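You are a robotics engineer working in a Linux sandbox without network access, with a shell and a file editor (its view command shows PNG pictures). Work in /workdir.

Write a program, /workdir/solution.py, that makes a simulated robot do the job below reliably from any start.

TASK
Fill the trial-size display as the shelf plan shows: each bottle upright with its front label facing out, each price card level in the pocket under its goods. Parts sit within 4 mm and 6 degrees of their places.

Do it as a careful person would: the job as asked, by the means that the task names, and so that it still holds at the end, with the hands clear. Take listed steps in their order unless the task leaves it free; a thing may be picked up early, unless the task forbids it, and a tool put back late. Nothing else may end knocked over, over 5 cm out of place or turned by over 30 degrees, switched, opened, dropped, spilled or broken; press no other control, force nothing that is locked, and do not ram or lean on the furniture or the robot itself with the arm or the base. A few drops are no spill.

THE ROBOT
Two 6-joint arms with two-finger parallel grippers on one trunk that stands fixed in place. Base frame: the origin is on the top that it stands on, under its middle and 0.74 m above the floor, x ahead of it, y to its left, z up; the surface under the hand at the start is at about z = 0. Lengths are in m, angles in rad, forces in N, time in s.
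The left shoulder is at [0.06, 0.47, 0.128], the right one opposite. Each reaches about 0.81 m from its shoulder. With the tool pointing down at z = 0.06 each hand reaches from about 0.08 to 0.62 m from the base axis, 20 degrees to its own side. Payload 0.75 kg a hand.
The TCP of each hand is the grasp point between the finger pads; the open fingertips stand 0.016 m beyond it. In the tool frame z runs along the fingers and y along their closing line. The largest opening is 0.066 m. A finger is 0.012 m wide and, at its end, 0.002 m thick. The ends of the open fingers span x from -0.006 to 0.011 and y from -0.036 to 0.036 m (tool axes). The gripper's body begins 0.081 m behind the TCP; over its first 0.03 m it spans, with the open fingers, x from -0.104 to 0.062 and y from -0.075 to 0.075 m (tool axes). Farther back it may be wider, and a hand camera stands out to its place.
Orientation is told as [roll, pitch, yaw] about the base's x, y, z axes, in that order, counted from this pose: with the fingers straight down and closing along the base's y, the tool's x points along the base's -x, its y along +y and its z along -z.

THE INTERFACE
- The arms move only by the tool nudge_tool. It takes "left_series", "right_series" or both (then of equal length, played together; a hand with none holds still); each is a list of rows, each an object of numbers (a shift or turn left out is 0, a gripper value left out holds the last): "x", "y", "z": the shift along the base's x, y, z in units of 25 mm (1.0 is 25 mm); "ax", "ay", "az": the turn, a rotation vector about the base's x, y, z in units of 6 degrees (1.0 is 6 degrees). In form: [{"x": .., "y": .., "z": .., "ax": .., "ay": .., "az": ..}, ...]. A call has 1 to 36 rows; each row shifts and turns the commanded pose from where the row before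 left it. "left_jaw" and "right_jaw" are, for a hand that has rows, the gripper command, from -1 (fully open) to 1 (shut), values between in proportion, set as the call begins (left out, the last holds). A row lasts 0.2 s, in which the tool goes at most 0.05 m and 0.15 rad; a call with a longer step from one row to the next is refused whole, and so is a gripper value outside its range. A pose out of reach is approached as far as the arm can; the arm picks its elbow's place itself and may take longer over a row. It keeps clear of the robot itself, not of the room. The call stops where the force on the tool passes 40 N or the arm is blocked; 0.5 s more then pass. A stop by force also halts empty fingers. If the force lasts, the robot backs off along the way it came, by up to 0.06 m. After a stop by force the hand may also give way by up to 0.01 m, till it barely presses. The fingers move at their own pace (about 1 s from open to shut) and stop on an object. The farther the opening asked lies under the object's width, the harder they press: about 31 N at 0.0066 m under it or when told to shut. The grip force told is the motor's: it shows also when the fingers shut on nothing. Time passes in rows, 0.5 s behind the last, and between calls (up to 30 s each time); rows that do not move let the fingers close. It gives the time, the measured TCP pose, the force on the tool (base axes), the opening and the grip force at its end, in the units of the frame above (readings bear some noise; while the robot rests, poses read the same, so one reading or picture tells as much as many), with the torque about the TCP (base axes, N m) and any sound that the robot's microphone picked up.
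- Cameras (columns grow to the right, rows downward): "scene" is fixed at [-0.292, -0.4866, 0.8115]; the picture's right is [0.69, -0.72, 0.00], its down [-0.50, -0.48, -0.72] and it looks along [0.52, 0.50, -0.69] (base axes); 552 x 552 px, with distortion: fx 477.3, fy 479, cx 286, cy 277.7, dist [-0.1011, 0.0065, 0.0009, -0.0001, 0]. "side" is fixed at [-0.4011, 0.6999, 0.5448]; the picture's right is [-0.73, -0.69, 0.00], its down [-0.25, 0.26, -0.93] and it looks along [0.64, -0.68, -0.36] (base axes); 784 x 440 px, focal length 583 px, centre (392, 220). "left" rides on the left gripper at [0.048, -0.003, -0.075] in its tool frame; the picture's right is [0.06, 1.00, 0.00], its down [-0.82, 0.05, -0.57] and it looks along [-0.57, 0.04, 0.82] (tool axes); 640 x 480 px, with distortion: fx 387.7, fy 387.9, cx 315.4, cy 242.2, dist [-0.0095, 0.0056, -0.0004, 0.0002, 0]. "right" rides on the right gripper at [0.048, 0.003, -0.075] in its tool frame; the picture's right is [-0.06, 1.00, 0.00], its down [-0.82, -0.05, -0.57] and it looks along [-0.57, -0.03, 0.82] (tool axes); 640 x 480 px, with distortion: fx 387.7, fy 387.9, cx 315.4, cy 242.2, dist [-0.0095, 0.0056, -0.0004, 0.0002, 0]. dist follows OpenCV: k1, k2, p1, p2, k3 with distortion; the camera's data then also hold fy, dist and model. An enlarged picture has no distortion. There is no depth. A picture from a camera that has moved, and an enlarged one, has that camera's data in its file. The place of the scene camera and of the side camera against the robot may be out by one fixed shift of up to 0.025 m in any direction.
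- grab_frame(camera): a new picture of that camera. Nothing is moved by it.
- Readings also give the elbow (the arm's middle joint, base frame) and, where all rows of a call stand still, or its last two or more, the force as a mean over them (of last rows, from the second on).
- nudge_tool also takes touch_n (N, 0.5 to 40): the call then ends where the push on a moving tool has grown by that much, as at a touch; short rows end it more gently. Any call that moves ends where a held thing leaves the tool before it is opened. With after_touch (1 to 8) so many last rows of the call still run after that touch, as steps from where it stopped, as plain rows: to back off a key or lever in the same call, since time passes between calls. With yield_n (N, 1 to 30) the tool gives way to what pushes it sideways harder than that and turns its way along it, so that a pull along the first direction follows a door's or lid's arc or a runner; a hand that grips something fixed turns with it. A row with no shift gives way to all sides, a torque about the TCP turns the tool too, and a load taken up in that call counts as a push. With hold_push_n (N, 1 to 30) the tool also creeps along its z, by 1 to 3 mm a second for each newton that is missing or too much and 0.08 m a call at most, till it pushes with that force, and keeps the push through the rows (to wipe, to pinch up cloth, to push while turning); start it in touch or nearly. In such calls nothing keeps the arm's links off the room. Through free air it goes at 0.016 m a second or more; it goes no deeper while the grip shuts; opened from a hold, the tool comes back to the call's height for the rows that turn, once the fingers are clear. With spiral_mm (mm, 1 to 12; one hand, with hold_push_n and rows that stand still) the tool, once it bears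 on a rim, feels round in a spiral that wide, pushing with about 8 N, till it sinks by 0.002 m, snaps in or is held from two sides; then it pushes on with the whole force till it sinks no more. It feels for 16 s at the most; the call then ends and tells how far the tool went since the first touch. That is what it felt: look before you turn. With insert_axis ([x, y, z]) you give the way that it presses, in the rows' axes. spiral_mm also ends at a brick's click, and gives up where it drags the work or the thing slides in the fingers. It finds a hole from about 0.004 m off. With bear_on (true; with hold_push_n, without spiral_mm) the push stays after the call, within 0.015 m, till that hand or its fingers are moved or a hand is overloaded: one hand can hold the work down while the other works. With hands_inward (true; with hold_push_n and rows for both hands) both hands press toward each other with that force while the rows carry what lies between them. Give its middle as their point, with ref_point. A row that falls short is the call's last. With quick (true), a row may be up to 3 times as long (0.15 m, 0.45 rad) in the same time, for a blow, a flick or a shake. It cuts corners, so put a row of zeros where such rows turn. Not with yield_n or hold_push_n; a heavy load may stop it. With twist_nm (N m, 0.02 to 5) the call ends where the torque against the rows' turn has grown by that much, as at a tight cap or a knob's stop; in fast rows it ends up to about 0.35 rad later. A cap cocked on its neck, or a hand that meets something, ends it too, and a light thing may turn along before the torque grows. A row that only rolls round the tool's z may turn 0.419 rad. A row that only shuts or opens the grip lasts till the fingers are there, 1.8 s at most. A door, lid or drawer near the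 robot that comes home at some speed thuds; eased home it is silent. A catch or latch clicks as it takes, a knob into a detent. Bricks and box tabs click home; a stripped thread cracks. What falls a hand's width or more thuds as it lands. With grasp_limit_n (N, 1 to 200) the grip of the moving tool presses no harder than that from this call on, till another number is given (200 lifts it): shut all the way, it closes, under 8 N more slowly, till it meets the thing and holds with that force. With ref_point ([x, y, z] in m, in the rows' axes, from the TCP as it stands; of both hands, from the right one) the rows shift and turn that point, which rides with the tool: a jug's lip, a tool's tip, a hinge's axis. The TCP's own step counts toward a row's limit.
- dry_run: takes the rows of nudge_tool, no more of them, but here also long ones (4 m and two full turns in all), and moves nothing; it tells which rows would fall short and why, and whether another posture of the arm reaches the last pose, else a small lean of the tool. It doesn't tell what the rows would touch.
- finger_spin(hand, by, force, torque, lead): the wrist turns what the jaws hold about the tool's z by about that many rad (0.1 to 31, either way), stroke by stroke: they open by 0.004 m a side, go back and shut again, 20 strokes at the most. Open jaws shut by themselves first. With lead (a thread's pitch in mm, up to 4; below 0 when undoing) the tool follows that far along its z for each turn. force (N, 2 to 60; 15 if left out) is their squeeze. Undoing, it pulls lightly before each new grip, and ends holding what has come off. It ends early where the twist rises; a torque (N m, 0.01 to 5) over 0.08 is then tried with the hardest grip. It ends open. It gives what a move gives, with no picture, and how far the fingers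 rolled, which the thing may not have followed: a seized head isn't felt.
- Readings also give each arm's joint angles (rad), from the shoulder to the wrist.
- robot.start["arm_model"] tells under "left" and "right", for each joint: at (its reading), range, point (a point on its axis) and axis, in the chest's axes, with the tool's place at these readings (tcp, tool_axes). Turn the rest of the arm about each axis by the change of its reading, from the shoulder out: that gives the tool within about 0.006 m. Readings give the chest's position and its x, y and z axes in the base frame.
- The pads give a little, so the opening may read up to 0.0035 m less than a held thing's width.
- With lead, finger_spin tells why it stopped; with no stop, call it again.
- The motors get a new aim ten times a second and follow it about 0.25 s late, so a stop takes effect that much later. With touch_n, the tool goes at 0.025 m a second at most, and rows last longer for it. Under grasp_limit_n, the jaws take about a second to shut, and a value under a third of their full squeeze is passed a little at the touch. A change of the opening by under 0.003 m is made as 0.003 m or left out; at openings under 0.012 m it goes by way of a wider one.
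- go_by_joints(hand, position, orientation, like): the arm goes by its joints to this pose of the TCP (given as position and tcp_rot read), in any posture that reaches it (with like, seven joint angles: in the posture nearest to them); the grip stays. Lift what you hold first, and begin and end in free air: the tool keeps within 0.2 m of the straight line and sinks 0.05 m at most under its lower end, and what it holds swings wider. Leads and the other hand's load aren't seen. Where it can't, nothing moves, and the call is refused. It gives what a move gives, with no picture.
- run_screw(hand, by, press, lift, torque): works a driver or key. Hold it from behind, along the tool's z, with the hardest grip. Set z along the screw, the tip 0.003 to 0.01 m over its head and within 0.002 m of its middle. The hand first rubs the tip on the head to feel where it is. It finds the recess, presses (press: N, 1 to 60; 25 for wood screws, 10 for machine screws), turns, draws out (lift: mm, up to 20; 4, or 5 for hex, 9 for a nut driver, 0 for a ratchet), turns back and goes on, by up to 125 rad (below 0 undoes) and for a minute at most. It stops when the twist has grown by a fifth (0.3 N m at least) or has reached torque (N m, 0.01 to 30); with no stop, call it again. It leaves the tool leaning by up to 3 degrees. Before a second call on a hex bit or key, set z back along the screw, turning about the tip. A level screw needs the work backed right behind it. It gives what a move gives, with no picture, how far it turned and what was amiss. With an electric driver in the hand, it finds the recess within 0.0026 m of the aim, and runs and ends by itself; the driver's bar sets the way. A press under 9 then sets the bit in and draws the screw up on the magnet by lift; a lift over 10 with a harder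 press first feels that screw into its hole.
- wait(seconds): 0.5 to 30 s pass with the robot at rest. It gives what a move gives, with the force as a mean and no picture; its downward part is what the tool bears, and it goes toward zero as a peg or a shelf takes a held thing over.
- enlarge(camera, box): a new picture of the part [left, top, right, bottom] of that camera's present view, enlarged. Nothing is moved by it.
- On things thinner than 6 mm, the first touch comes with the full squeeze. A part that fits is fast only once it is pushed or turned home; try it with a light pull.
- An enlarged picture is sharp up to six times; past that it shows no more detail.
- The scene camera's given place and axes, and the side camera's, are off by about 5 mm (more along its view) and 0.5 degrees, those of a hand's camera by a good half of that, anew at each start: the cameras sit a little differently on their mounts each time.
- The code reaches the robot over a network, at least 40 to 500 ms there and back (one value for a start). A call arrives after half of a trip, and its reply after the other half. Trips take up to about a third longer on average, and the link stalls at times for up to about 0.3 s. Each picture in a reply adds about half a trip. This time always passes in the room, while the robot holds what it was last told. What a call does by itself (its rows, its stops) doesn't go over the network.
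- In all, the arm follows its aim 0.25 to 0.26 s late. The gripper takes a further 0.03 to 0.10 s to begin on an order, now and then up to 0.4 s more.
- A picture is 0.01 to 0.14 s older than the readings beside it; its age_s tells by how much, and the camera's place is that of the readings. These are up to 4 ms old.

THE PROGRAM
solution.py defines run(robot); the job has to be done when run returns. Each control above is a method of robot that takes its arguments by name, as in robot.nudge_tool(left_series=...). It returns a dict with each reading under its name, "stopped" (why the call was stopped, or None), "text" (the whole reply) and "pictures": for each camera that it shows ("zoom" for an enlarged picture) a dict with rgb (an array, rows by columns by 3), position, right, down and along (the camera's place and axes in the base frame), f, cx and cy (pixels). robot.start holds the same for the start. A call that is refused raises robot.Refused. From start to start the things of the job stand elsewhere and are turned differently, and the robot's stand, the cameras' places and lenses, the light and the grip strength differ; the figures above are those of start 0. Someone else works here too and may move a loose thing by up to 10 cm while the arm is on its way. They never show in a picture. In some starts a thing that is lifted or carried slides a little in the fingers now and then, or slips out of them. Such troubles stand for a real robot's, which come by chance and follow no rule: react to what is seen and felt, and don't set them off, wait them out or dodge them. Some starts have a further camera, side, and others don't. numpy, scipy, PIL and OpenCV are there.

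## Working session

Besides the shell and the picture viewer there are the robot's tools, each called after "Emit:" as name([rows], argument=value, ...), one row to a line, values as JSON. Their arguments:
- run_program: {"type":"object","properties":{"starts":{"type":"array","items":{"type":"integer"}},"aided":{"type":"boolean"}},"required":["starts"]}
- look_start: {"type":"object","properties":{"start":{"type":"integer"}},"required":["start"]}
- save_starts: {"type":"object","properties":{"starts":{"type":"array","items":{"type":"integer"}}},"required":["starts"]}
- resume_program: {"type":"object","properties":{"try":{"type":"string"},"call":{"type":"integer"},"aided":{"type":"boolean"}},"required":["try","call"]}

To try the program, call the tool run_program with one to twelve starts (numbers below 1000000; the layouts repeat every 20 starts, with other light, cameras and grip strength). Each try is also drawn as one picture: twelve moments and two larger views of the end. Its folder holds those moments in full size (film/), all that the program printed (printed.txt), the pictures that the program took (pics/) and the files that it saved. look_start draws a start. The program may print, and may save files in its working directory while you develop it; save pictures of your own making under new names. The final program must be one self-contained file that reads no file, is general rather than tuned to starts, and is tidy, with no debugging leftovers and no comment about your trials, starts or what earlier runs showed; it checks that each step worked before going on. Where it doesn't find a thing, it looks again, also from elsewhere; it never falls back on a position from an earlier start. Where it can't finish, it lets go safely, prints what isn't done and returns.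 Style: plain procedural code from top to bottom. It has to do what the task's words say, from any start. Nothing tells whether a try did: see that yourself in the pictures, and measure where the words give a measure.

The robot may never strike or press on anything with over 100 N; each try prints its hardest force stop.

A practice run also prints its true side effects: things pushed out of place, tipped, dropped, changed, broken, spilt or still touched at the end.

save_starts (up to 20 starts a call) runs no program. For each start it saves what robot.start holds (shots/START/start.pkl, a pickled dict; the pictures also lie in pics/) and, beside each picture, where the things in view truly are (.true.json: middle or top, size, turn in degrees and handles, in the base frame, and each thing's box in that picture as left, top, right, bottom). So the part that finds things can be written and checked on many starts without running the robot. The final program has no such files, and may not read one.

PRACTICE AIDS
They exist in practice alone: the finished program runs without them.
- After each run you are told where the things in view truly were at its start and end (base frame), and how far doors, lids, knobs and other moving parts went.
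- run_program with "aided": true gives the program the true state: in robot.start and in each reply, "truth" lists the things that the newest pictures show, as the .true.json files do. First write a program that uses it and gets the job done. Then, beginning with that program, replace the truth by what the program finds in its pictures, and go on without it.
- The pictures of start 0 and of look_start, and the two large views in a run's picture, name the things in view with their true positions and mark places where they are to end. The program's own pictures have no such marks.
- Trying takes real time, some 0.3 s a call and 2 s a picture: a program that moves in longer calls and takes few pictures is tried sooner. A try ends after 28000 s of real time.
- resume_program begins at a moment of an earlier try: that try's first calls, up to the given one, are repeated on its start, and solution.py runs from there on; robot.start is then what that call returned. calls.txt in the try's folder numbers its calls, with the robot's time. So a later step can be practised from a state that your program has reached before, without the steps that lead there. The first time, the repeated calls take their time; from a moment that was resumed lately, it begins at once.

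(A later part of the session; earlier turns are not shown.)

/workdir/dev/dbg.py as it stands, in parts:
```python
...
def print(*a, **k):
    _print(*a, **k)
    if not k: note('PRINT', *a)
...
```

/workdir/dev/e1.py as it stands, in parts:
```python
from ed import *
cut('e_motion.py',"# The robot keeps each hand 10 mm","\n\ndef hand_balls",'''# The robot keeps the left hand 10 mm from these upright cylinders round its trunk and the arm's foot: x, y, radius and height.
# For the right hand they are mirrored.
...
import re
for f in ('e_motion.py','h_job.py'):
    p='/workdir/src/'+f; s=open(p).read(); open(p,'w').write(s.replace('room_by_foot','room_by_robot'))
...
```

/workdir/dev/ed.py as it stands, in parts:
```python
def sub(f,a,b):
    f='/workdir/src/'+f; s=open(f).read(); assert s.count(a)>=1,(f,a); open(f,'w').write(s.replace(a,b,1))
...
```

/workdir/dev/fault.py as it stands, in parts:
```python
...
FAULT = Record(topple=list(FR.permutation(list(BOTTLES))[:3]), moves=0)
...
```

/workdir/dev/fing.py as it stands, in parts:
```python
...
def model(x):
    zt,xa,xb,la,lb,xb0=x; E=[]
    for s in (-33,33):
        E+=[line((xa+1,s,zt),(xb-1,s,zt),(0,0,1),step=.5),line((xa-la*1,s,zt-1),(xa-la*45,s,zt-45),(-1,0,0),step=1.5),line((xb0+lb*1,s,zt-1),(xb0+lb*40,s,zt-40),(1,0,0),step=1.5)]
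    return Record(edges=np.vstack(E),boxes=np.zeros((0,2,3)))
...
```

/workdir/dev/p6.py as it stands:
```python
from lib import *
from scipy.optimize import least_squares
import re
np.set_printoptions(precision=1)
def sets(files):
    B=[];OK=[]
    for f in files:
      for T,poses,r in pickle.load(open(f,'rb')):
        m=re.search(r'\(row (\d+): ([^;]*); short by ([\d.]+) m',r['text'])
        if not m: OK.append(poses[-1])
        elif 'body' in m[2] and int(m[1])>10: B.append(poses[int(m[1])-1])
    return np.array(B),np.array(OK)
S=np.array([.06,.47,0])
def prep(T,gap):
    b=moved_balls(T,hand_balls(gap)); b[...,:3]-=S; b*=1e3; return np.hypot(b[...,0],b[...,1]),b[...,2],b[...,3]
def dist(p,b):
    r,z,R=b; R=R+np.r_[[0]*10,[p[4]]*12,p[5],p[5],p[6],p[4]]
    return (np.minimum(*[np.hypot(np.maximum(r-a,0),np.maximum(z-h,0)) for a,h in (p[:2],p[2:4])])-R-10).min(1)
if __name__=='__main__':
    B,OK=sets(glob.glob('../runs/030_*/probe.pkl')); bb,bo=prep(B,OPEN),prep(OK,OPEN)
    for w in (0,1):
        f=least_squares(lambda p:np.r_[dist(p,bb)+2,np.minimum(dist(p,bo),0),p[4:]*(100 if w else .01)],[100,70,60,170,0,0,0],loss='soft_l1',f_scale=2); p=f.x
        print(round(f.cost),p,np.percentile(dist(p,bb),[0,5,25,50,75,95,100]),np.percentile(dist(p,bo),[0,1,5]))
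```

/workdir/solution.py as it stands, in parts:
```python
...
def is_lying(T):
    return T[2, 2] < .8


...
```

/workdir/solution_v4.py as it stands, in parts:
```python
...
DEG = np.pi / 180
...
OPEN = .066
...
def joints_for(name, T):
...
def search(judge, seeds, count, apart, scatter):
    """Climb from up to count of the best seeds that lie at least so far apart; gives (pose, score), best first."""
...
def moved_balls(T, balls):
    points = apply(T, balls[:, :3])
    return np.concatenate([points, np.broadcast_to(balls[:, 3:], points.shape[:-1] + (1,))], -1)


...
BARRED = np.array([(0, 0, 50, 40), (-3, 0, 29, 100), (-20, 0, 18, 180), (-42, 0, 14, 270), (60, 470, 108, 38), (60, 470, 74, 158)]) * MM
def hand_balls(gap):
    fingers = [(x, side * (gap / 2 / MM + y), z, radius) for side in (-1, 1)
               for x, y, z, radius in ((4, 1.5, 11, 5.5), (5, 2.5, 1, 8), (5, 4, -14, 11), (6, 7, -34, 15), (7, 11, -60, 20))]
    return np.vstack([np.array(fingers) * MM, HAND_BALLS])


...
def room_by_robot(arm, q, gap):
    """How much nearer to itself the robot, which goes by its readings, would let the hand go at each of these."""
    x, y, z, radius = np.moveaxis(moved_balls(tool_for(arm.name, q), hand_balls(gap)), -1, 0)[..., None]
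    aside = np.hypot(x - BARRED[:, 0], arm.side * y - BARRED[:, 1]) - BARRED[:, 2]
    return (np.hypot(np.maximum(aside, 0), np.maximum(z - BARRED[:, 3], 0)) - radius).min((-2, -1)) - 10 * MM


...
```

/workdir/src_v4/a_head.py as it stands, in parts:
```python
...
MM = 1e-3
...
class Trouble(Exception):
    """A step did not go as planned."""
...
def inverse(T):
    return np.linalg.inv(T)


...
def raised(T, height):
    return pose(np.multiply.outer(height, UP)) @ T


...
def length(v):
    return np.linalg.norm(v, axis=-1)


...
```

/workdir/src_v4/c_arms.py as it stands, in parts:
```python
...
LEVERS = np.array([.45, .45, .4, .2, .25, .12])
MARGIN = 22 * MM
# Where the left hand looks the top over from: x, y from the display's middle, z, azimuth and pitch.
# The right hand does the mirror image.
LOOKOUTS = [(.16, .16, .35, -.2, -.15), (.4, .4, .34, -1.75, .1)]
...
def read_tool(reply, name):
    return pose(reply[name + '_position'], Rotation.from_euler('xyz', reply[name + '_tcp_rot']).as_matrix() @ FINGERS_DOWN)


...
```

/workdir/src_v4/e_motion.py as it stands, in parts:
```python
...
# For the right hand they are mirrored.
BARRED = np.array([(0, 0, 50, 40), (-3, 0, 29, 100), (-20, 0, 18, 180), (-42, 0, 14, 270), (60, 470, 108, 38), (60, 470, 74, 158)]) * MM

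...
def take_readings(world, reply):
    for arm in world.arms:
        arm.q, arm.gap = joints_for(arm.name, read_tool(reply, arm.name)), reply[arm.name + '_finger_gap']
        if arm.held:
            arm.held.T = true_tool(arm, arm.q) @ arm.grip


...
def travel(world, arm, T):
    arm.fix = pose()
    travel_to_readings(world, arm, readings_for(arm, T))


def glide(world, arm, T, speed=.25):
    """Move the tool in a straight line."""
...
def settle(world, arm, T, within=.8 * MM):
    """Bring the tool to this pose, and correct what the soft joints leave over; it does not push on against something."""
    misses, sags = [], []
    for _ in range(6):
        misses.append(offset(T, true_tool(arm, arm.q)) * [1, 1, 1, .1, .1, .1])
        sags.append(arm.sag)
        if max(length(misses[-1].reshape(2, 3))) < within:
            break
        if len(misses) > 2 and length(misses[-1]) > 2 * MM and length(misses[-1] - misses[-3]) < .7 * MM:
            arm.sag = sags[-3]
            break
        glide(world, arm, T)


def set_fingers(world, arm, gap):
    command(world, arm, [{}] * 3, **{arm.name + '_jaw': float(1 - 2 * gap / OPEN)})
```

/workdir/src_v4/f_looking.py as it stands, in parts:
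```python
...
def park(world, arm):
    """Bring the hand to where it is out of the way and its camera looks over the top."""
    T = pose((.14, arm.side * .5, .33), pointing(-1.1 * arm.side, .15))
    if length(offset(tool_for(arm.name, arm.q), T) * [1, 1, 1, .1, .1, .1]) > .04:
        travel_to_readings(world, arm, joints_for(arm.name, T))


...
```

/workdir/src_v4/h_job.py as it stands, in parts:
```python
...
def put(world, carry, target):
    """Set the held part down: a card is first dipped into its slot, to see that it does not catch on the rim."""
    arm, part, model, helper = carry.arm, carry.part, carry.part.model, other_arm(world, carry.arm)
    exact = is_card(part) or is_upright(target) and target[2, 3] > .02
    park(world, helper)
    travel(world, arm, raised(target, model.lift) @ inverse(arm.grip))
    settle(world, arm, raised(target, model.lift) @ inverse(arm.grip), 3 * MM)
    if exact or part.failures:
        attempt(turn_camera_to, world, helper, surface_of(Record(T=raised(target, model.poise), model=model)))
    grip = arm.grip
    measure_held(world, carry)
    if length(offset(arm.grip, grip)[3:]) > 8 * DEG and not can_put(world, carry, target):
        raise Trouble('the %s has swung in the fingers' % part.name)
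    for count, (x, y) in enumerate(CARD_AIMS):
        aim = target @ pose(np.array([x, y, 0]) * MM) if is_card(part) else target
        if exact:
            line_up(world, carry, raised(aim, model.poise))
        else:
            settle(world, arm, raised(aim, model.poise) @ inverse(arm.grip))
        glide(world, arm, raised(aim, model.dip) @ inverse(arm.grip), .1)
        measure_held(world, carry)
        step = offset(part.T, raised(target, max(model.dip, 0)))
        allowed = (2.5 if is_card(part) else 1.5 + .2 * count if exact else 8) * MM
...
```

```bash
cd /workdir && cat dev/probe.py dev/probe2.py; ls -lt dev/*.py | head -8; ls runs | grep -E "^03[7-9]|^040"; cat dev/p7.py | head -60
```

```text
import pickle
def run(robot):
    start = robot.start
    arm = make_arm(start, 'left'); out = []
    R = np.random.default_rng(int(abs(start['right_position'][0]) * 1e6) + int(start['pictures']['scene']['f'] * 100))
    def rows_to(poses):
        last, rows = arm.aim, []
        for T in poses:
            rows.append(dict(zip(('x', 'y', 'z', 'ax', 'ay', 'az'), map(float, offset(T, last) / ROW_UNITS)))); last = T
        return rows
    robot.nudge_tool(left_series=[{}] * 8, left_jaw=1.0)
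    while len(out) < 1500:
        r, a = R.uniform(.11, .24), R.uniform(-1.9, .6)
        T = pose((.06 + r * np.cos(a), .47 + r * np.sin(a), R.uniform(.015, .03)), pointing(R.uniform(-np.pi, np.pi), R.uniform(-1.1, 1.1)))
        q = joints_for('left', T)
        if play(q) < -.02: continue
        up = joints_for('left', raised(T, .12))
        if play(up) < -.02: continue
        poses = list(tool_for('left', np.linspace(arm.q, up, 9)[1:])) + list(raised(T, np.linspace(.12, 0, 25)[1:]))
        try: reply = robot.dry_run(left_series=rows_to(poses))
        except Exception as e: out.append((T, poses, str(e))); continue
        out.append((T, poses, {k: v for k, v in reply.items() if k == 'text'}))
    pickle.dump(out, open('probe.pkl', 'wb'))



import pickle
def run(robot):
    start = robot.start
    print(start['text'][:1500])
    if start['time'] > 1:
        pickle.dump({k: v for k, v in start.items() if k != 'pictures'}, open('state.pkl', 'wb')); return
    out = []
    R = np.random.default_rng(int(abs(start['right_position'][0]) * 1e6) + int(start['pictures']['scene']['f'] * 100))
    for name, jaw in (('left', -1.), ('right', -1.), ('left', 1.)):
        arm = make_arm(start, name); side = 1 if name == 'left' else -1
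        def rows_to(poses):
            last, rows = arm.aim, []
            for T in poses:
                rows.append(dict(zip(('x', 'y', 'z', 'ax', 'ay', 'az'), map(float, offset(T, last) / ROW_UNITS)))); last = T
            return rows
        robot.nudge_tool(**{name + '_series': [{}] * 8, name + '_jaw': jaw}); n = 0
        while n < 700:
            r, a = R.uniform(.03, .17), R.uniform(-.6, 2.2)
            T = pose((r * np.cos(a), side * r * np.sin(a), R.uniform(.015, .04) if R.random() < .5 else R.uniform(.04, .3)), pointing(R.uniform(-np.pi, np.pi), R.uniform(-1.4, 1.4)))
            b = a + R.uniform(-.5, .5)
            line_ = pose(np.outer(np.linspace(.15, 0, 26), [np.cos(b), side * np.sin(b), .2])) @ T
            q = joints_for(name, line_)
            if play(q).min() < .0 or abs(np.diff(q, axis=0)).max() > .2: continue
            way = np.linspace(arm.q, q[0], 10)[1:-1]
            if room_around(arm_balls(arm, np.vstack([way, q[:1]]), OPEN), box_set([]), ROBOT_BALLS).min() < .01: continue
            if room_by_foot(arm, np.vstack([way, q]), OPEN).min() < .01: continue
            if room_around(arm_balls(arm, q, OPEN), box_set([]), ROBOT_BALLS).min() > .03: continue
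            poses = np.vstack([tool_for(name, way), line_]); n += 1
            try: reply = robot.dry_run(**{name + '_series': rows_to(poses)})['text']
            except Exception as e: reply = 'REFUSED ' + str(e)
            out.append((name, jaw, poses, reply))
    pickle.dump(out, open('probe.pkl', 'wb'))
-rw-r--r-- 1 agent agent  1674 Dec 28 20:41 dev/fault2.py
-rw-r--r-- 1 agent agent   720 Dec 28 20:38 dev/res.py
-rw-r--r-- 1 agent agent  3346 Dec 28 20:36 dev/e1.py
-rw-r--r-- 1 agent agent  1477 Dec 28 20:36 dev/k7.py
-rw-r--r-- 1 agent agent   401 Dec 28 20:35 dev/k6.py
-rw-r--r-- 1 agent agent  1478 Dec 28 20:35 dev/k5.py
-rw-r--r-- 1 agent agent  2013 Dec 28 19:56 dev/probe2.py
-rw-r--r-- 1 agent agent  1377 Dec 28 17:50 dev/lab8.py
037_start11
038_start251
039_start251
040_start251
from p6 import *
B,OK=sets(glob.glob('../runs/031_*/probe.pkl')); print(len(B),len(OK))
p=np.array([110,76,43,163,-9,-8,-12.])
for gap in (0,.03,OPEN):
    bb,bo=prep(B,gap),prep(OK,gap)
    print(gap,np.percentile(dist(p,bb),[0,5,25,50,75,95,100]),np.percentile(dist(p,bo),[0,1,5]))
B2,OK2=sets(glob.glob('../runs/030_*/probe.pkl'))
bb=[np.vstack(x) for x in zip(prep(B,0),prep(B2,OPEN))]; bo=[np.vstack(x) for x in zip(prep(OK,0),prep(OK2,OPEN))]
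for w in (0,1):
    f=least_squares(lambda p:np.r_[dist(p,bb)+2,np.minimum(dist(p,bo),0),p[4:]*(100 if w else .01)],[100,70,60,170,0,0,0],loss='soft_l1',f_scale=2); p=f.x
    print(round(f.cost),p,np.percentile(dist(p,bb),[0,5,25,50,75,95,100]),np.percentile(dist(p,bo),[0,1,5]))
    low=np.r_[B[:,2,3],B2[:,2,3]]<.05; print(low.sum(),np.percentile(dist(p,bb)[low],[0,5,25,50,75,95,100]))
```

```bash
cd /workdir/dev && cat p6.py | head -40; cat > p8.py <<'E'
import sys,glob,re,pickle; sys.path.insert(0,'..')
from solution_v4 import *
import io,contextlib
with contextlib.redirect_stdout(io.StringIO()):
    from p6 import sets
from solution_v4 import *
arm=Record(name='left',side=1)
for pat,gap in(('030',OPEN),('031',0)):
    B,OK=sets(glob.glob('../runs/%s_*/probe.pkl'%pat))
    rb=room_by_robot(arm,joints_for('left',B),gap)*1e3; ro=room_by_robot(arm,joints_for('left',OK),gap)*1e3
    low=B[:,2,3]<.05
    print(pat,len(B),len(OK),np.percentile(rb,[0,5,25,50,75,95,99,100]).round(1),'ok',np.percentile(ro,[0,1,5]).round(1),'low',low.sum(),np.percentile(rb[low],[0,5,25,50,75,95,100]).round(1) if low.any() else '')
E
python3 p8.py 2>&1 | tail -5
```

```text
from lib import *
from scipy.optimize import least_squares
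import re
np.set_printoptions(precision=1)
def sets(files):
    B=[];OK=[]
    for f in files:
      for T,poses,r in pickle.load(open(f,'rb')):
        m=re.search(r'\(row (\d+): ([^;]*); short by ([\d.]+) m',r['text'])
        if not m: OK.append(poses[-1])
        elif 'body' in m[2] and int(m[1])>10: B.append(poses[int(m[1])-1])
    return np.array(B),np.array(OK)
S=np.array([.06,.47,0])
def prep(T,gap):
    b=moved_balls(T,hand_balls(gap)); b[...,:3]-=S; b*=1e3; return np.hypot(b[...,0],b[...,1]),b[...,2],b[...,3]
def dist(p,b):
    r,z,R=b; R=R+np.r_[[0]*10,[p[4]]*12,p[5],p[5],p[6],p[4]]
    return (np.minimum(*[np.hypot(np.maximum(r-a,0),np.maximum(z-h,0)) for a,h in (p[:2],p[2:4])])-R-10).min(1)
if __name__=='__main__':
    B,OK=sets(glob.glob('../runs/030_*/probe.pkl')); bb,bo=prep(B,OPEN),prep(OK,OPEN)
    for w in (0,1):
        f=least_squares(lambda p:np.r_[dist(p,bb)+2,np.minimum(dist(p,bo),0),p[4:]*(100 if w else .01)],[100,70,60,170,0,0,0],loss='soft_l1',f_scale=2); p=f.x
        print(round(f.cost),p,np.percentile(dist(p,bb),[0,5,25,50,75,95,100]),np.percentile(dist(p,bo),[0,1,5]))
030 386 1402 [-44.  -30.  -21.4 -10.    3.3  18.8  26.   28.9] ok [-43.1 -26.  -10.7] low 18 [-27.9  -9.8   1.2   6.5  12.7  20.4  24.8]
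031 538 948 [-44.  -30.  -22.1  -8.7   6.3  22.9  26.7  33.7] ok [-32.7 -15.3  -0.9] low 197 [-38.5 -28.7 -11.1  -0.2   9.1  23.1  33.7]
```

```bash
cd /workdir/dev && cat > p9.py <<'E'
import sys,glob,re,pickle; sys.path.insert(0,'..')
from solution_v4 import *
np.set_printoptions(precision=1,suppress=True,linewidth=200)
arm=Record(name='left',side=1)
def load(pat):
    out=[]
    for f in glob.glob('../runs/%s_*/probe.pkl'%pat):
        for T,poses,r in pickle.load(open(f,'rb')):
            if isinstance(r,str): continue
            m=re.search(r'\(row (\d+): ([^;]*); short by ([\d.]+) m',r['text'])
            if not m: out.append((0,poses[-1],0,r['text']))
            elif 'body' in m[2] and int(m[1])>10: out.append((1,poses[int(m[1])-1],float(m[3]),r['text']))
    return out
if __name__=='__main__':
  for pat,gap in (('030',OPEN),('031',0)):
    d=load(pat); T=np.array([x[1] for x in d]); b=np.array([x[0] for x in d])>0
    balls=moved_balls(T,hand_balls(gap)); x,y,z,r=np.moveaxis(balls,-1,0)[...,None]
    aside=np.hypot(x-BARRED[4:,0],y-BARRED[4:,1])-BARRED[4:,2]
    D=(np.hypot(np.maximum(aside,0),np.maximum(z-BARRED[4:,3],0))-r-.01)*1e3
    room=D.min((1,2)); which=D.reshape(len(D),-1).argmin(1)
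    print(pat,len(d),b.sum())
    for lo,hi in ((-50,-20),(-20,-10),(-10,-5),(-5,0),(0,3),(3,6),(6,10),(10,15),(15,20),(20,30),(30,99)):
        s=(room>=lo)&(room<hi); f=s&(which//2<10); print(lo,hi,'blocked',(s&b).sum(),'free',(s&~b).sum(),' fingers nearest: blocked',(f&b).sum(),'free',(f&~b).sum())
    for i in np.flatnonzero(b&(room>5))[:14]:
        p=T[i,:3,3]-[.06,.47,0]; print('  room %.0f ball %d cyl %d r %.0f a %.0f z %.0f'%(room[i],which[i]//2,which[i]%2,np.hypot(*p[:2])*1e3,np.arctan2(p[1],p[0])/DEG,p[2]*1e3),joints_for('left',T[i]),d[i][2],T[i,:3,2])
E
python3 p9.py
```

```text
030 1788 386
-50 -20 blocked 113 free 29  fingers nearest: blocked 67 free 10
-20 -10 blocked 80 free 46  fingers nearest: blocked 45 free 26
-10 -5 blocked 38 free 27  fingers nearest: blocked 18 free 10
-5 0 blocked 28 free 31  fingers nearest: blocked 14 free 14
0 3 blocked 27 free 23  fingers nearest: blocked 8 free 12
3 6 blocked 24 free 20  fingers nearest: blocked 10 free 8
6 10 blocked 17 free 25  fingers nearest: blocked 9 free 9
10 15 blocked 26 free 43  fingers nearest: blocked 14 free 18
15 20 blocked 19 free 44  fingers nearest: blocked 17 free 23
20 30 blocked 14 free 109  fingers nearest: blocked 8 free 46
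30 99 blocked 0 free 680  fingers nearest: blocked 0 free 292
  room 20 ball 0 cyl 1 r 125 a -17 z 94 [-0.5 -0.3  2.5  0.1  1.5  0.2] 0.005 [-0.4  0.3 -0.9]
  room 5 ball 15 cyl 1 r 205 a -101 z 88 [-0.9 -0.5  2.8 -1.   1.1 -1. ] 0.004 [-0.6 -0.5 -0.7]
  room 10 ball 1 cyl 1 r 129 a -105 z 104 [-1.4 -0.5  2.5 -0.3  1.5  2.6] 0.006 [-0.3  0.3 -0.9]
  room 8 ball 3 cyl 1 r 138 a -109 z 97 [-2.6 -0.2  2.5  0.5  1.5  0.5] 0.007 [ 0.7 -0.1 -0.7]
  room 5 ball 5 cyl 1 r 115 a -11 z 100 [-0.5 -0.4  2.5  0.2  1.5 -2.8] 0.004 [-0.3  0.3 -0.9]
  room 14 ball 10 cyl 1 r 163 a 15 z 86 [ 1.1 -0.1  2.6 -0.7  1.5  2.6] 0.006 [ 0.3 -0.7 -0.6]
  room 21 ball 22 cyl 1 r 225 a -102 z 98 [-1.  -0.5  2.8 -1.2  1.  -1. ] 0.006 [-0.6 -0.6 -0.6]
  room 13 ball 22 cyl 1 r 260 a 9 z 106 [ 0.4 -0.7  2.8 -1.4  0.4 -1.5] 0.005 [ 0.8 -0.  -0.6]
  room 7 ball 15 cyl 1 r 159 a 25 z 90 [-0.4 -0.2  2.6  0.6  1.5 -2.6] 0.007 [-0.2  0.7 -0.6]
  room 6 ball 5 cyl 1 r 101 a -34 z 190 [-2.  -0.8  2.5  0.6  2.  -2.3] 0.008 [ 0.7  0.3 -0.7]
  room 19 ball 0 cyl 1 r 138 a -34 z 97 [-0.1 -0.1  2.4 -0.3  1.6  2.8] 0.007 [-0.7 -0.2 -0.6]
  room 12 ball 21 cyl 1 r 154 a -40 z 85 [-0.6 -0.5  2.6 -0.1  1.2 -0.8] 0.005 [-0.1 -0.  -1. ]
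  room 21 ball 10 cyl 1 r 155 a 7 z 91 [ 0.9 -0.2  2.5 -0.5  1.5  2.6] 0.004 [ 0.  -0.7 -0.7]
  room 24 ball 3 cyl 1 r 147 a -63 z 92 [-0.7 -0.4  2.5 -0.3  1.4  2.5] 0.006 [-0.5 -0.  -0.9]
031 1486 538
-50 -20 blocked 154 free 5  fingers nearest: blocked 0 free 0
-20 -10 blocked 105 free 15  fingers nearest: blocked 10 free 0
-10 -5 blocked 50 free 15  fingers nearest: blocked 4 free 4
-5 0 blocked 47 free 18  fingers nearest: blocked 5 free 5
0 3 blocked 26 free 19  fingers nearest: blocked 5 free 9
3 6 blocked 19 free 25  fingers nearest: blocked 2 free 9
6 10 blocked 36 free 37  fingers nearest: blocked 4 free 11
10 15 blocked 27 free 45  fingers nearest: blocked 6 free 10
15 20 blocked 35 free 48  fingers nearest: blocked 8 free 16
20 30 blocked 37 free 132  fingers nearest: blocked 13 free 28
30 99 blocked 2 free 561  fingers nearest: blocked 1 free 187
  room 14 ball 22 cyl 0 r 221 a -93 z 15 [-1.9 -0.3  2.7  0.7  0.5  1.7] 0.008 [ 0.2 -0.3 -0.9]
  room 17 ball 21 cyl 1 r 206 a -93 z 28 [-2.2 -0.2  2.7  0.9  0.9 -2.3] 0.006 [ 0.5 -0.3 -0.8]
  room 6 ball 15 cyl 1 r 120 a -97 z 81 [-2.  -0.5  2.6  0.2  1.3 -2.6] 0.008 [ 0.3  0.2 -0.9]
  room 21 ball 0 cyl 1 r 119 a -31 z 86 [-1.1  0.1  2.4  0.3  1.7  0.2] 0.008 [-0.1  0.8 -0.5]
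  room 23 ball 10 cyl 1 r 188 a -58 z 49 [-0.2  0.   2.6 -0.8  1.3  2.7] 0.008 [-0.6 -0.6 -0.6]
  room 6 ball 22 cyl 1 r 180 a 16 z 29 [-0.1 -0.5  2.8  0.6  0.7  1.6] 0.007 [ 0.2  0.3 -0.9]
  room 6 ball 16 cyl 1 r 147 a -76 z 64 [-2.3  0.1  2.6  0.6  1.5  0.3] 0.005 [ 0.9  0.1 -0.5]
  room 17 ball 16 cyl 1 r 207 a -70 z 42 [-0.4 -0.1  2.7 -1.   1.1  2.6] 0.005 [-0.5 -0.6 -0.6]
  room 26 ball 24 cyl 1 r 125 a -103 z 96 [-1.7 -0.4  2.5 -0.1  1.4 -0.2] 0.005 [-0.1  0.4 -0.9]
  room 22 ball 10 cyl 1 r 190 a -44 z 23 [-0.2 -0.1  2.7 -0.7  1.   2.4] 0.007 [-0.3 -0.5 -0.8]
  room 26 ball 21 cyl 0 r 208 a -28 z 42 [-1.3  0.   2.6  0.9  1.2 -2.6] 0.004 [ 0.6  0.5 -0.6]
  room 9 ball 24 cyl 1 r 181 a -21 z 28 [-0.3 -0.6  2.8 -0.1  0.6  0.2] 0.004 [ 0.3 -0.1 -1. ]
  room 19 ball 5 cyl 1 r 120 a -77 z 83 [-1.3  0.1  2.3 -0.   1.7 -0. ] 0.005 [-0.2  0.8 -0.5]
  room 26 ball 24 cyl 1 r 130 a -19 z 90 [-0.3 -0.4  2.5 -0.   1.4 -0.1] 0.003 [-0.4  0.1 -0.9]
```

```bash
cd /workdir/dev && cat > p10.py <<'E'
from p9 import *
from scipy.optimize import least_squares
for f in sorted(glob.glob('../runs/03[01]_*/probe.pkl')):
    gap=OPEN if '030_' in f else 0
    d=[]
    for T,poses,r in pickle.load(open(f,'rb')):
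        if isinstance(r,str): continue
        m=re.search(r'\(row (\d+): ([^;]*); short by ([\d.]+) m',r['text'])
        if not m: d.append((0,poses[-1]))
        elif 'body' in m[2] and int(m[1])>10: d.append((1,poses[int(m[1])-1]))
    T=np.array([x[1] for x in d]); b=np.array([x[0] for x in d])>0
    x,y,z,r=np.moveaxis(moved_balls(T,hand_balls(gap)),-1,0)[...,None]*1e3
    def room(p):
        aside=np.hypot(x-60-p[4],y-470-p[5])-p[:2]
        return (np.hypot(np.maximum(aside,0),np.maximum(z-p[2:4],0))-r-10-np.r_[[0]*10,[p[6]]*16][:,None]).min((1,2))
    p0=np.array([108,74,38,158,0,0,0.])
    s=least_squares(lambda p:np.r_[room(p)[b]+2,np.minimum(room(p)[~b],0)],p0,loss='soft_l1',f_scale=2)
    print(f,b.sum(),'p0',np.percentile(room(p0)[b],[5,50,95]),'fit',s.x,np.percentile(room(s.x)[b],[1,5,50,95,99]),np.percentile(room(s.x)[~b],[0,1]))
E
python3 p10.py; cat k7.py | head -30
```

```text
../runs/030_start11/probe.pkl 179 p0 [-30.   -6.6  19. ] fit [113.6  48.5  74.4 160.5  -6.6   2.7  -7.3] [-17.7 -12.6  -1.8  11.8  21.9] [-11.6  -3.3]
../runs/030_start17/probe.pkl 207 p0 [-30.  -12.8  17.5] fit [110.9  44.6  76.6 164.8   1.1   3.  -11.1] [-20.9 -12.6  -2.3  11.   17.5] [-6.1 -1.6]
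../runs/031_start11/probe.pkl 538 p0 [-30.   -8.7  22.9] fit [110.1  47.8  74.2 132.1  -1.    1.1  -4.2] [-13.9 -10.1  -1.8   9.7  22. ] [-14.8  -5.6]
import io,contextlib
with contextlib.redirect_stdout(io.StringIO()): from k5 import *
from scipy.optimize import minimize
def hb(n,j,T): return moved_balls(T,hand_balls(OPEN if j<0 else 0))
def room(B,C):
    x,y,z,r=np.moveaxis(B,-1,0)[...,None]*1e3; cx,R,H=np.array(C).T
    return (np.hypot(np.maximum(np.hypot(x-cx,y)-R,0),np.maximum(z-H,0))-r).min(-2)-10
bad=[(n,j,T0,T1) for n,j,T0,T1,s,_ in E if T1 is not None]
B0=np.array([hb(n,j,T0) for n,j,T0,T1 in bad]); B1=np.array([hb(n,j,T1) for n,j,T0,T1 in bad])
OK=np.array([hb(n,j,T0) for n,j,T0,T1,s,_ in E if T1 is None])
# which arm ball is nearest the post in the ball model
near=[]
for n,j,T0,T1 in bad:
    B=arm_balls(arm_of(n),joints_for(n,T1),OPEN if j<0 else 0); d=length(B[:,None,:3]-ROBOT_BALLS[:,:3])-B[:,None,3]-ROBOT_BALLS[:,3]; near.append(np.unravel_index(d.argmin(),d.shape))
near=np.array(near); hand=near[:,0]<26
for C in ([(0,50,40),(-5,32,120)],[(0,48,40),(-5,28,120),(-25,25,220)],[(0,48,40),(-3,30,100),(-20,22,180),(-42,22,270),(-65,22,360)],[(0,48,40),(-3,30,100),(-22,24,200),(-48,24,300)]):
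    r=room(B1,C).min(-1); w=room(B1,C).argmin(-1); print(C)
    for k in range(6):
        m=hand&(near[:,1]==k); print('  ball',k,m.sum(),np.percentile(r[m],[0,5,25,50,75,95,100]))
    print('  ok rows',np.percentile(np.r_[room(OK,C).min(-1),room(B0,C).min(-1)],[0,5,25]))
S=pickle.load(open('/workdir/runs/038_start251/state.pkl','rb')); print(room(moved_balls(read_tool(S,'left'),hand_balls(.035)),C))
```

```bash
cd /workdir/dev && python3 - <<'E'
from ed import *
sub('e_motion',"(60, 470, 108, 38), (60, 470, 74, 158)","(60, 470, 108, 74), (60, 470, 38, 158)") if False else None
E
cat ed.py; grep -n "force" ../src/*.py
```

```text
def sub(f,a,b):
    f='/workdir/src/'+f; s=open(f).read(); assert s.count(a)>=1,(f,a); open(f,'w').write(s.replace(a,b,1))
def cut(f,a,b,new):
    "replace from a up to (not including) b; b None: to the end"
    f='/workdir/src/'+f; s=open(f).read(); i=s.index(a); j=len(s) if b is None else s.index(b,i+1); open(f,'w').write(s[:i]+new+s[j:])
```

```bash
cd /workdir/dev && python3 - <<'E'
from ed import *
sub('e_motion.py',"(60, 470, 108, 38), (60, 470, 74, 158)","(60, 470, 108, 74), (60, 470, 38, 158)")
sub('e_motion.py',"""        arm.q, arm.gap = joints_for(arm.name, read_tool(reply, arm.name)), reply[arm.name + '_finger_gap']
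""","""        arm.q, arm.gap = joints_for(arm.name, read_tool(reply, arm.name)), reply[arm.name + '_finger_gap']
        arm.force = length(reply[arm.name + '_contact_force'])
""")
sub('e_motion.py',"""            arm.sag = sags[-3]
            break
        glide(world, arm, T)
""","""            arm.sag = sags[-3]
            break
        if len(misses) > 1 and length(misses[-1]) > 4 * MM and arm.force > MORE_THAN_FRICTION:
            arm.sag = sags[0]
            raise Trouble('the %s hand meets something' % arm.name)
        glide(world, arm, T)
""")
sub('c_arms.py',"MARGIN = 22 * MM\n","MARGIN = 22 * MM\nMORE_THAN_FRICTION = 24\n")
sub('h_job.py',"""    park(world, helper)
    travel(world, arm, raised(target, model.lift) @ inverse(arm.grip))
    settle(world, arm, raised(target, model.lift) @ inverse(arm.grip), 3 * MM)
""","""    above = raised(target, model.lift)
    park(world, helper)
    travel(world, arm, above @ inverse(arm.grip))
    settle(world, arm, above @ inverse(arm.grip), 3 * MM)
""")
sub('h_job.py',"""        raise Trouble('the %s has swung in the fingers' % part.name)
""","""        raise Trouble('the %s has swung in the fingers' % part.name)
    settle(world, arm, above @ inverse(arm.grip), 4 * MM)
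""")
E
cd .. && grep -n "^def length" -A3 src/a_head.py; grep -n "take_readings" src/*.py; cat dev/fault2.py; cat dev/fault.py | head -40; cat dev/lg.sh
```

```text
88:def length(v):
89-    return np.linalg.norm(v, axis=-1)
90-
91-
src/e_motion.py:172:def take_readings(world, reply):
src/e_motion.py:182:    take_readings(world, reply)
src/f_looking.py:31:        take_readings(world, world.robot.wait(seconds=.5))


# ======== fault injection: topple bottles by the post
FR = np.random.default_rng(int(time.time() * 1e3) % 100000 + __import__('os').getpid())
FAULT = Record(topple=list(FR.permutation(list(BOTTLES))[:2]))
_pick = pick
def pick(world, carry):
    _pick(world, carry)
    part, arm = carry.part, carry.arm
    if not is_card(part) and part.kind in FAULT.topple and not is_lying(carry.origin) and carry.origin[2, 3] < .02:
        spots = free_spots(world, part); spots = spots[length(spots[:, :2, 3]) < .17]
        spots = spots[np.isfinite(tool_costs(world, arm, part, carry.hold, spots @ inverse(arm.grip)))] if len(spots) else spots
        for spot in spots[FR.permutation(len(spots))[:30]]:
            tool = raised(spot, .028) @ inverse(arm.grip)
            for az in FR.permutation(np.arange(100, 261, 10)) * DEG:
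                d = np.array([np.cos(az), np.sin(az), 0])
                T = pose(tool[:3, 3] - .012 * UP, turn(np.cross(UP, d) * 24 * DEG) @ tool[:3, :3]); q = readings_for(arm, T)
                if play(q) > .05 and clearance(world, arm, q[None])[0] > .004:
                    FAULT.topple.remove(part.kind); note('FAULT topple', part.name, spot[:2, 3] * 1e3, az / DEG)
                    travel(world, arm, tool); glide(world, arm, T); arm.held = None; set_fingers(world, arm, OPEN); world.robot.wait(seconds=2); arm.held = part
                    raise Trouble('toppled')
_back_off = back_off
def back_off(world, arm):
    T = tool_for(arm.name, arm.q); r = room_by_robot(arm, arm.q, arm.gap); _back_off(world, arm)
    note('BACKOFF', arm.name, r * 1e3, room_by_robot(arm, arm.q, arm.gap) * 1e3, offset(tool_for(arm.name, arm.q), T) * U6)


# ======== fault injection
FR = np.random.default_rng(int(time.time() * 1e3) % 100000 + __import__('os').getpid())
FAULT = Record(topple=list(FR.permutation(list(BOTTLES))[:3]), moves=0)
_pick = pick
def pick(world, carry):
    _pick(world, carry)
    part, arm = carry.part, carry.arm
    if not is_card(part) and part.kind in FAULT.topple and not is_lying(carry.origin) and carry.origin[2, 3] < .02:
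        foot = part.T[:3, 3]; tool = true_tool(arm, arm.q); best = None
        for az in FR.permutation(24) * 15 * DEG:
            d = np.array([np.cos(az), np.sin(az), 0])
            room = room_around(np.c_[(foot * [1, 1, 0] + .045 * UP) + np.outer([.05, .09, .13], d), [0] * 3][None], obstacles(world, part), ROBOT_BALLS)[0]
            top = tool[:3, 3]
            T = pose(top - .012 * UP, turn(np.cross(UP, d) * 24 * DEG) @ tool[:3, :3])
            q = readings_for(arm, T)
            if room > .04 and play(q) > .05 and clearance(world, arm, q[None])[0] > .004: best = T; break
        if best is not None:
            FAULT.topple.remove(part.kind); note('FAULT topple', part.name, az / DEG)
            glide(world, arm, best); arm.held = None; set_fingers(world, arm, OPEN); world.robot.wait(seconds=2); arm.held = part
            raise Trouble('toppled')
#!/bin/sh
# lg.sh run from to [width]
awk -v a=$2 -v b=$3 '$1>=a && $1<=b' /workdir/runs/$1/log.txt | grep -v "${SKIP:-settle\|  find\|fingers}" | sed 's/ sd \[[^]]*\]//; s/cleaner //; s/  */ /g; s/\[ /[/g; s/truetilt/tt/; s/ (the readings.*//; s/; the commanded.*//' | cut -c1-${4:-215}
```

```bash
cd /workdir/dev && python3 - <<'E'
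from ed import *
sub('e_motion.py',"""        arm.force = length(reply[arm.name + '_contact_force'])
""","")
sub('e_motion.py',"""    take_readings(world, reply)
    if reply['stopped']""","""    take_readings(world, reply)
    arm.force = length(reply[arm.name + '_contact_force'])
    if reply['stopped']""")
E
cd .. && cat > dev/fault3.py <<'E'


# ======== fault injection only away from layouts with a lying bottle
_find_things = find_things
def find_things(world, views):
    _find_things(world, views)
    if any(is_lying(p.T) for p in world.parts): FAULT.topple = []
    else: FAULT.topple = FAULT.topple[:2]
E
./mk.sh dev/dbg.py dev/fault.py dev/fault3.py && python3 -c "import ast;ast.parse(open('/workdir/solution.py').read())" && cat mk.sh && grep -c "FAULT" solution.py && diff -r src src_v4
```

```text
#!/bin/sh
cd /workdir; cat src/?_*.py "$@" > solution.py; python3 -m py_compile solution.py && rm -rf __pycache__
5
diff -r src/c_arms.py src_v4/c_arms.py
15d14
< MORE_THAN_FRICTION = 24
diff -r src/e_motion.py src_v4/e_motion.py
23c23
< BARRED = np.array([(0, 0, 50, 40), (-3, 0, 29, 100), (-20, 0, 18, 180), (-42, 0, 14, 270), (60, 470, 108, 74), (60, 470, 38, 158)]) * MM
---
> BARRED = np.array([(0, 0, 50, 40), (-3, 0, 29, 100), (-20, 0, 18, 180), (-42, 0, 14, 270), (60, 470, 108, 38), (60, 470, 74, 158)]) * MM
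182d181
<     arm.force = length(reply[arm.name + '_contact_force'])
255,257d253
<         if len(misses) > 1 and length(misses[-1]) > 4 * MM and arm.force > MORE_THAN_FRICTION:
<             arm.sag = sags[0]
<             raise Trouble('the %s hand meets something' % arm.name)
diff -r src/h_job.py src_v4/h_job.py
275d274
<     above = raised(target, model.lift)
277,278c276,277
<     travel(world, arm, above @ inverse(arm.grip))
<     settle(world, arm, above @ inverse(arm.grip), 3 * MM)
---
>     travel(world, arm, raised(target, model.lift) @ inverse(arm.grip))
>     settle(world, arm, raised(target, model.lift) @ inverse(arm.grip), 3 * MM)
285d283
<     settle(world, arm, above @ inverse(arm.grip), 4 * MM)
```

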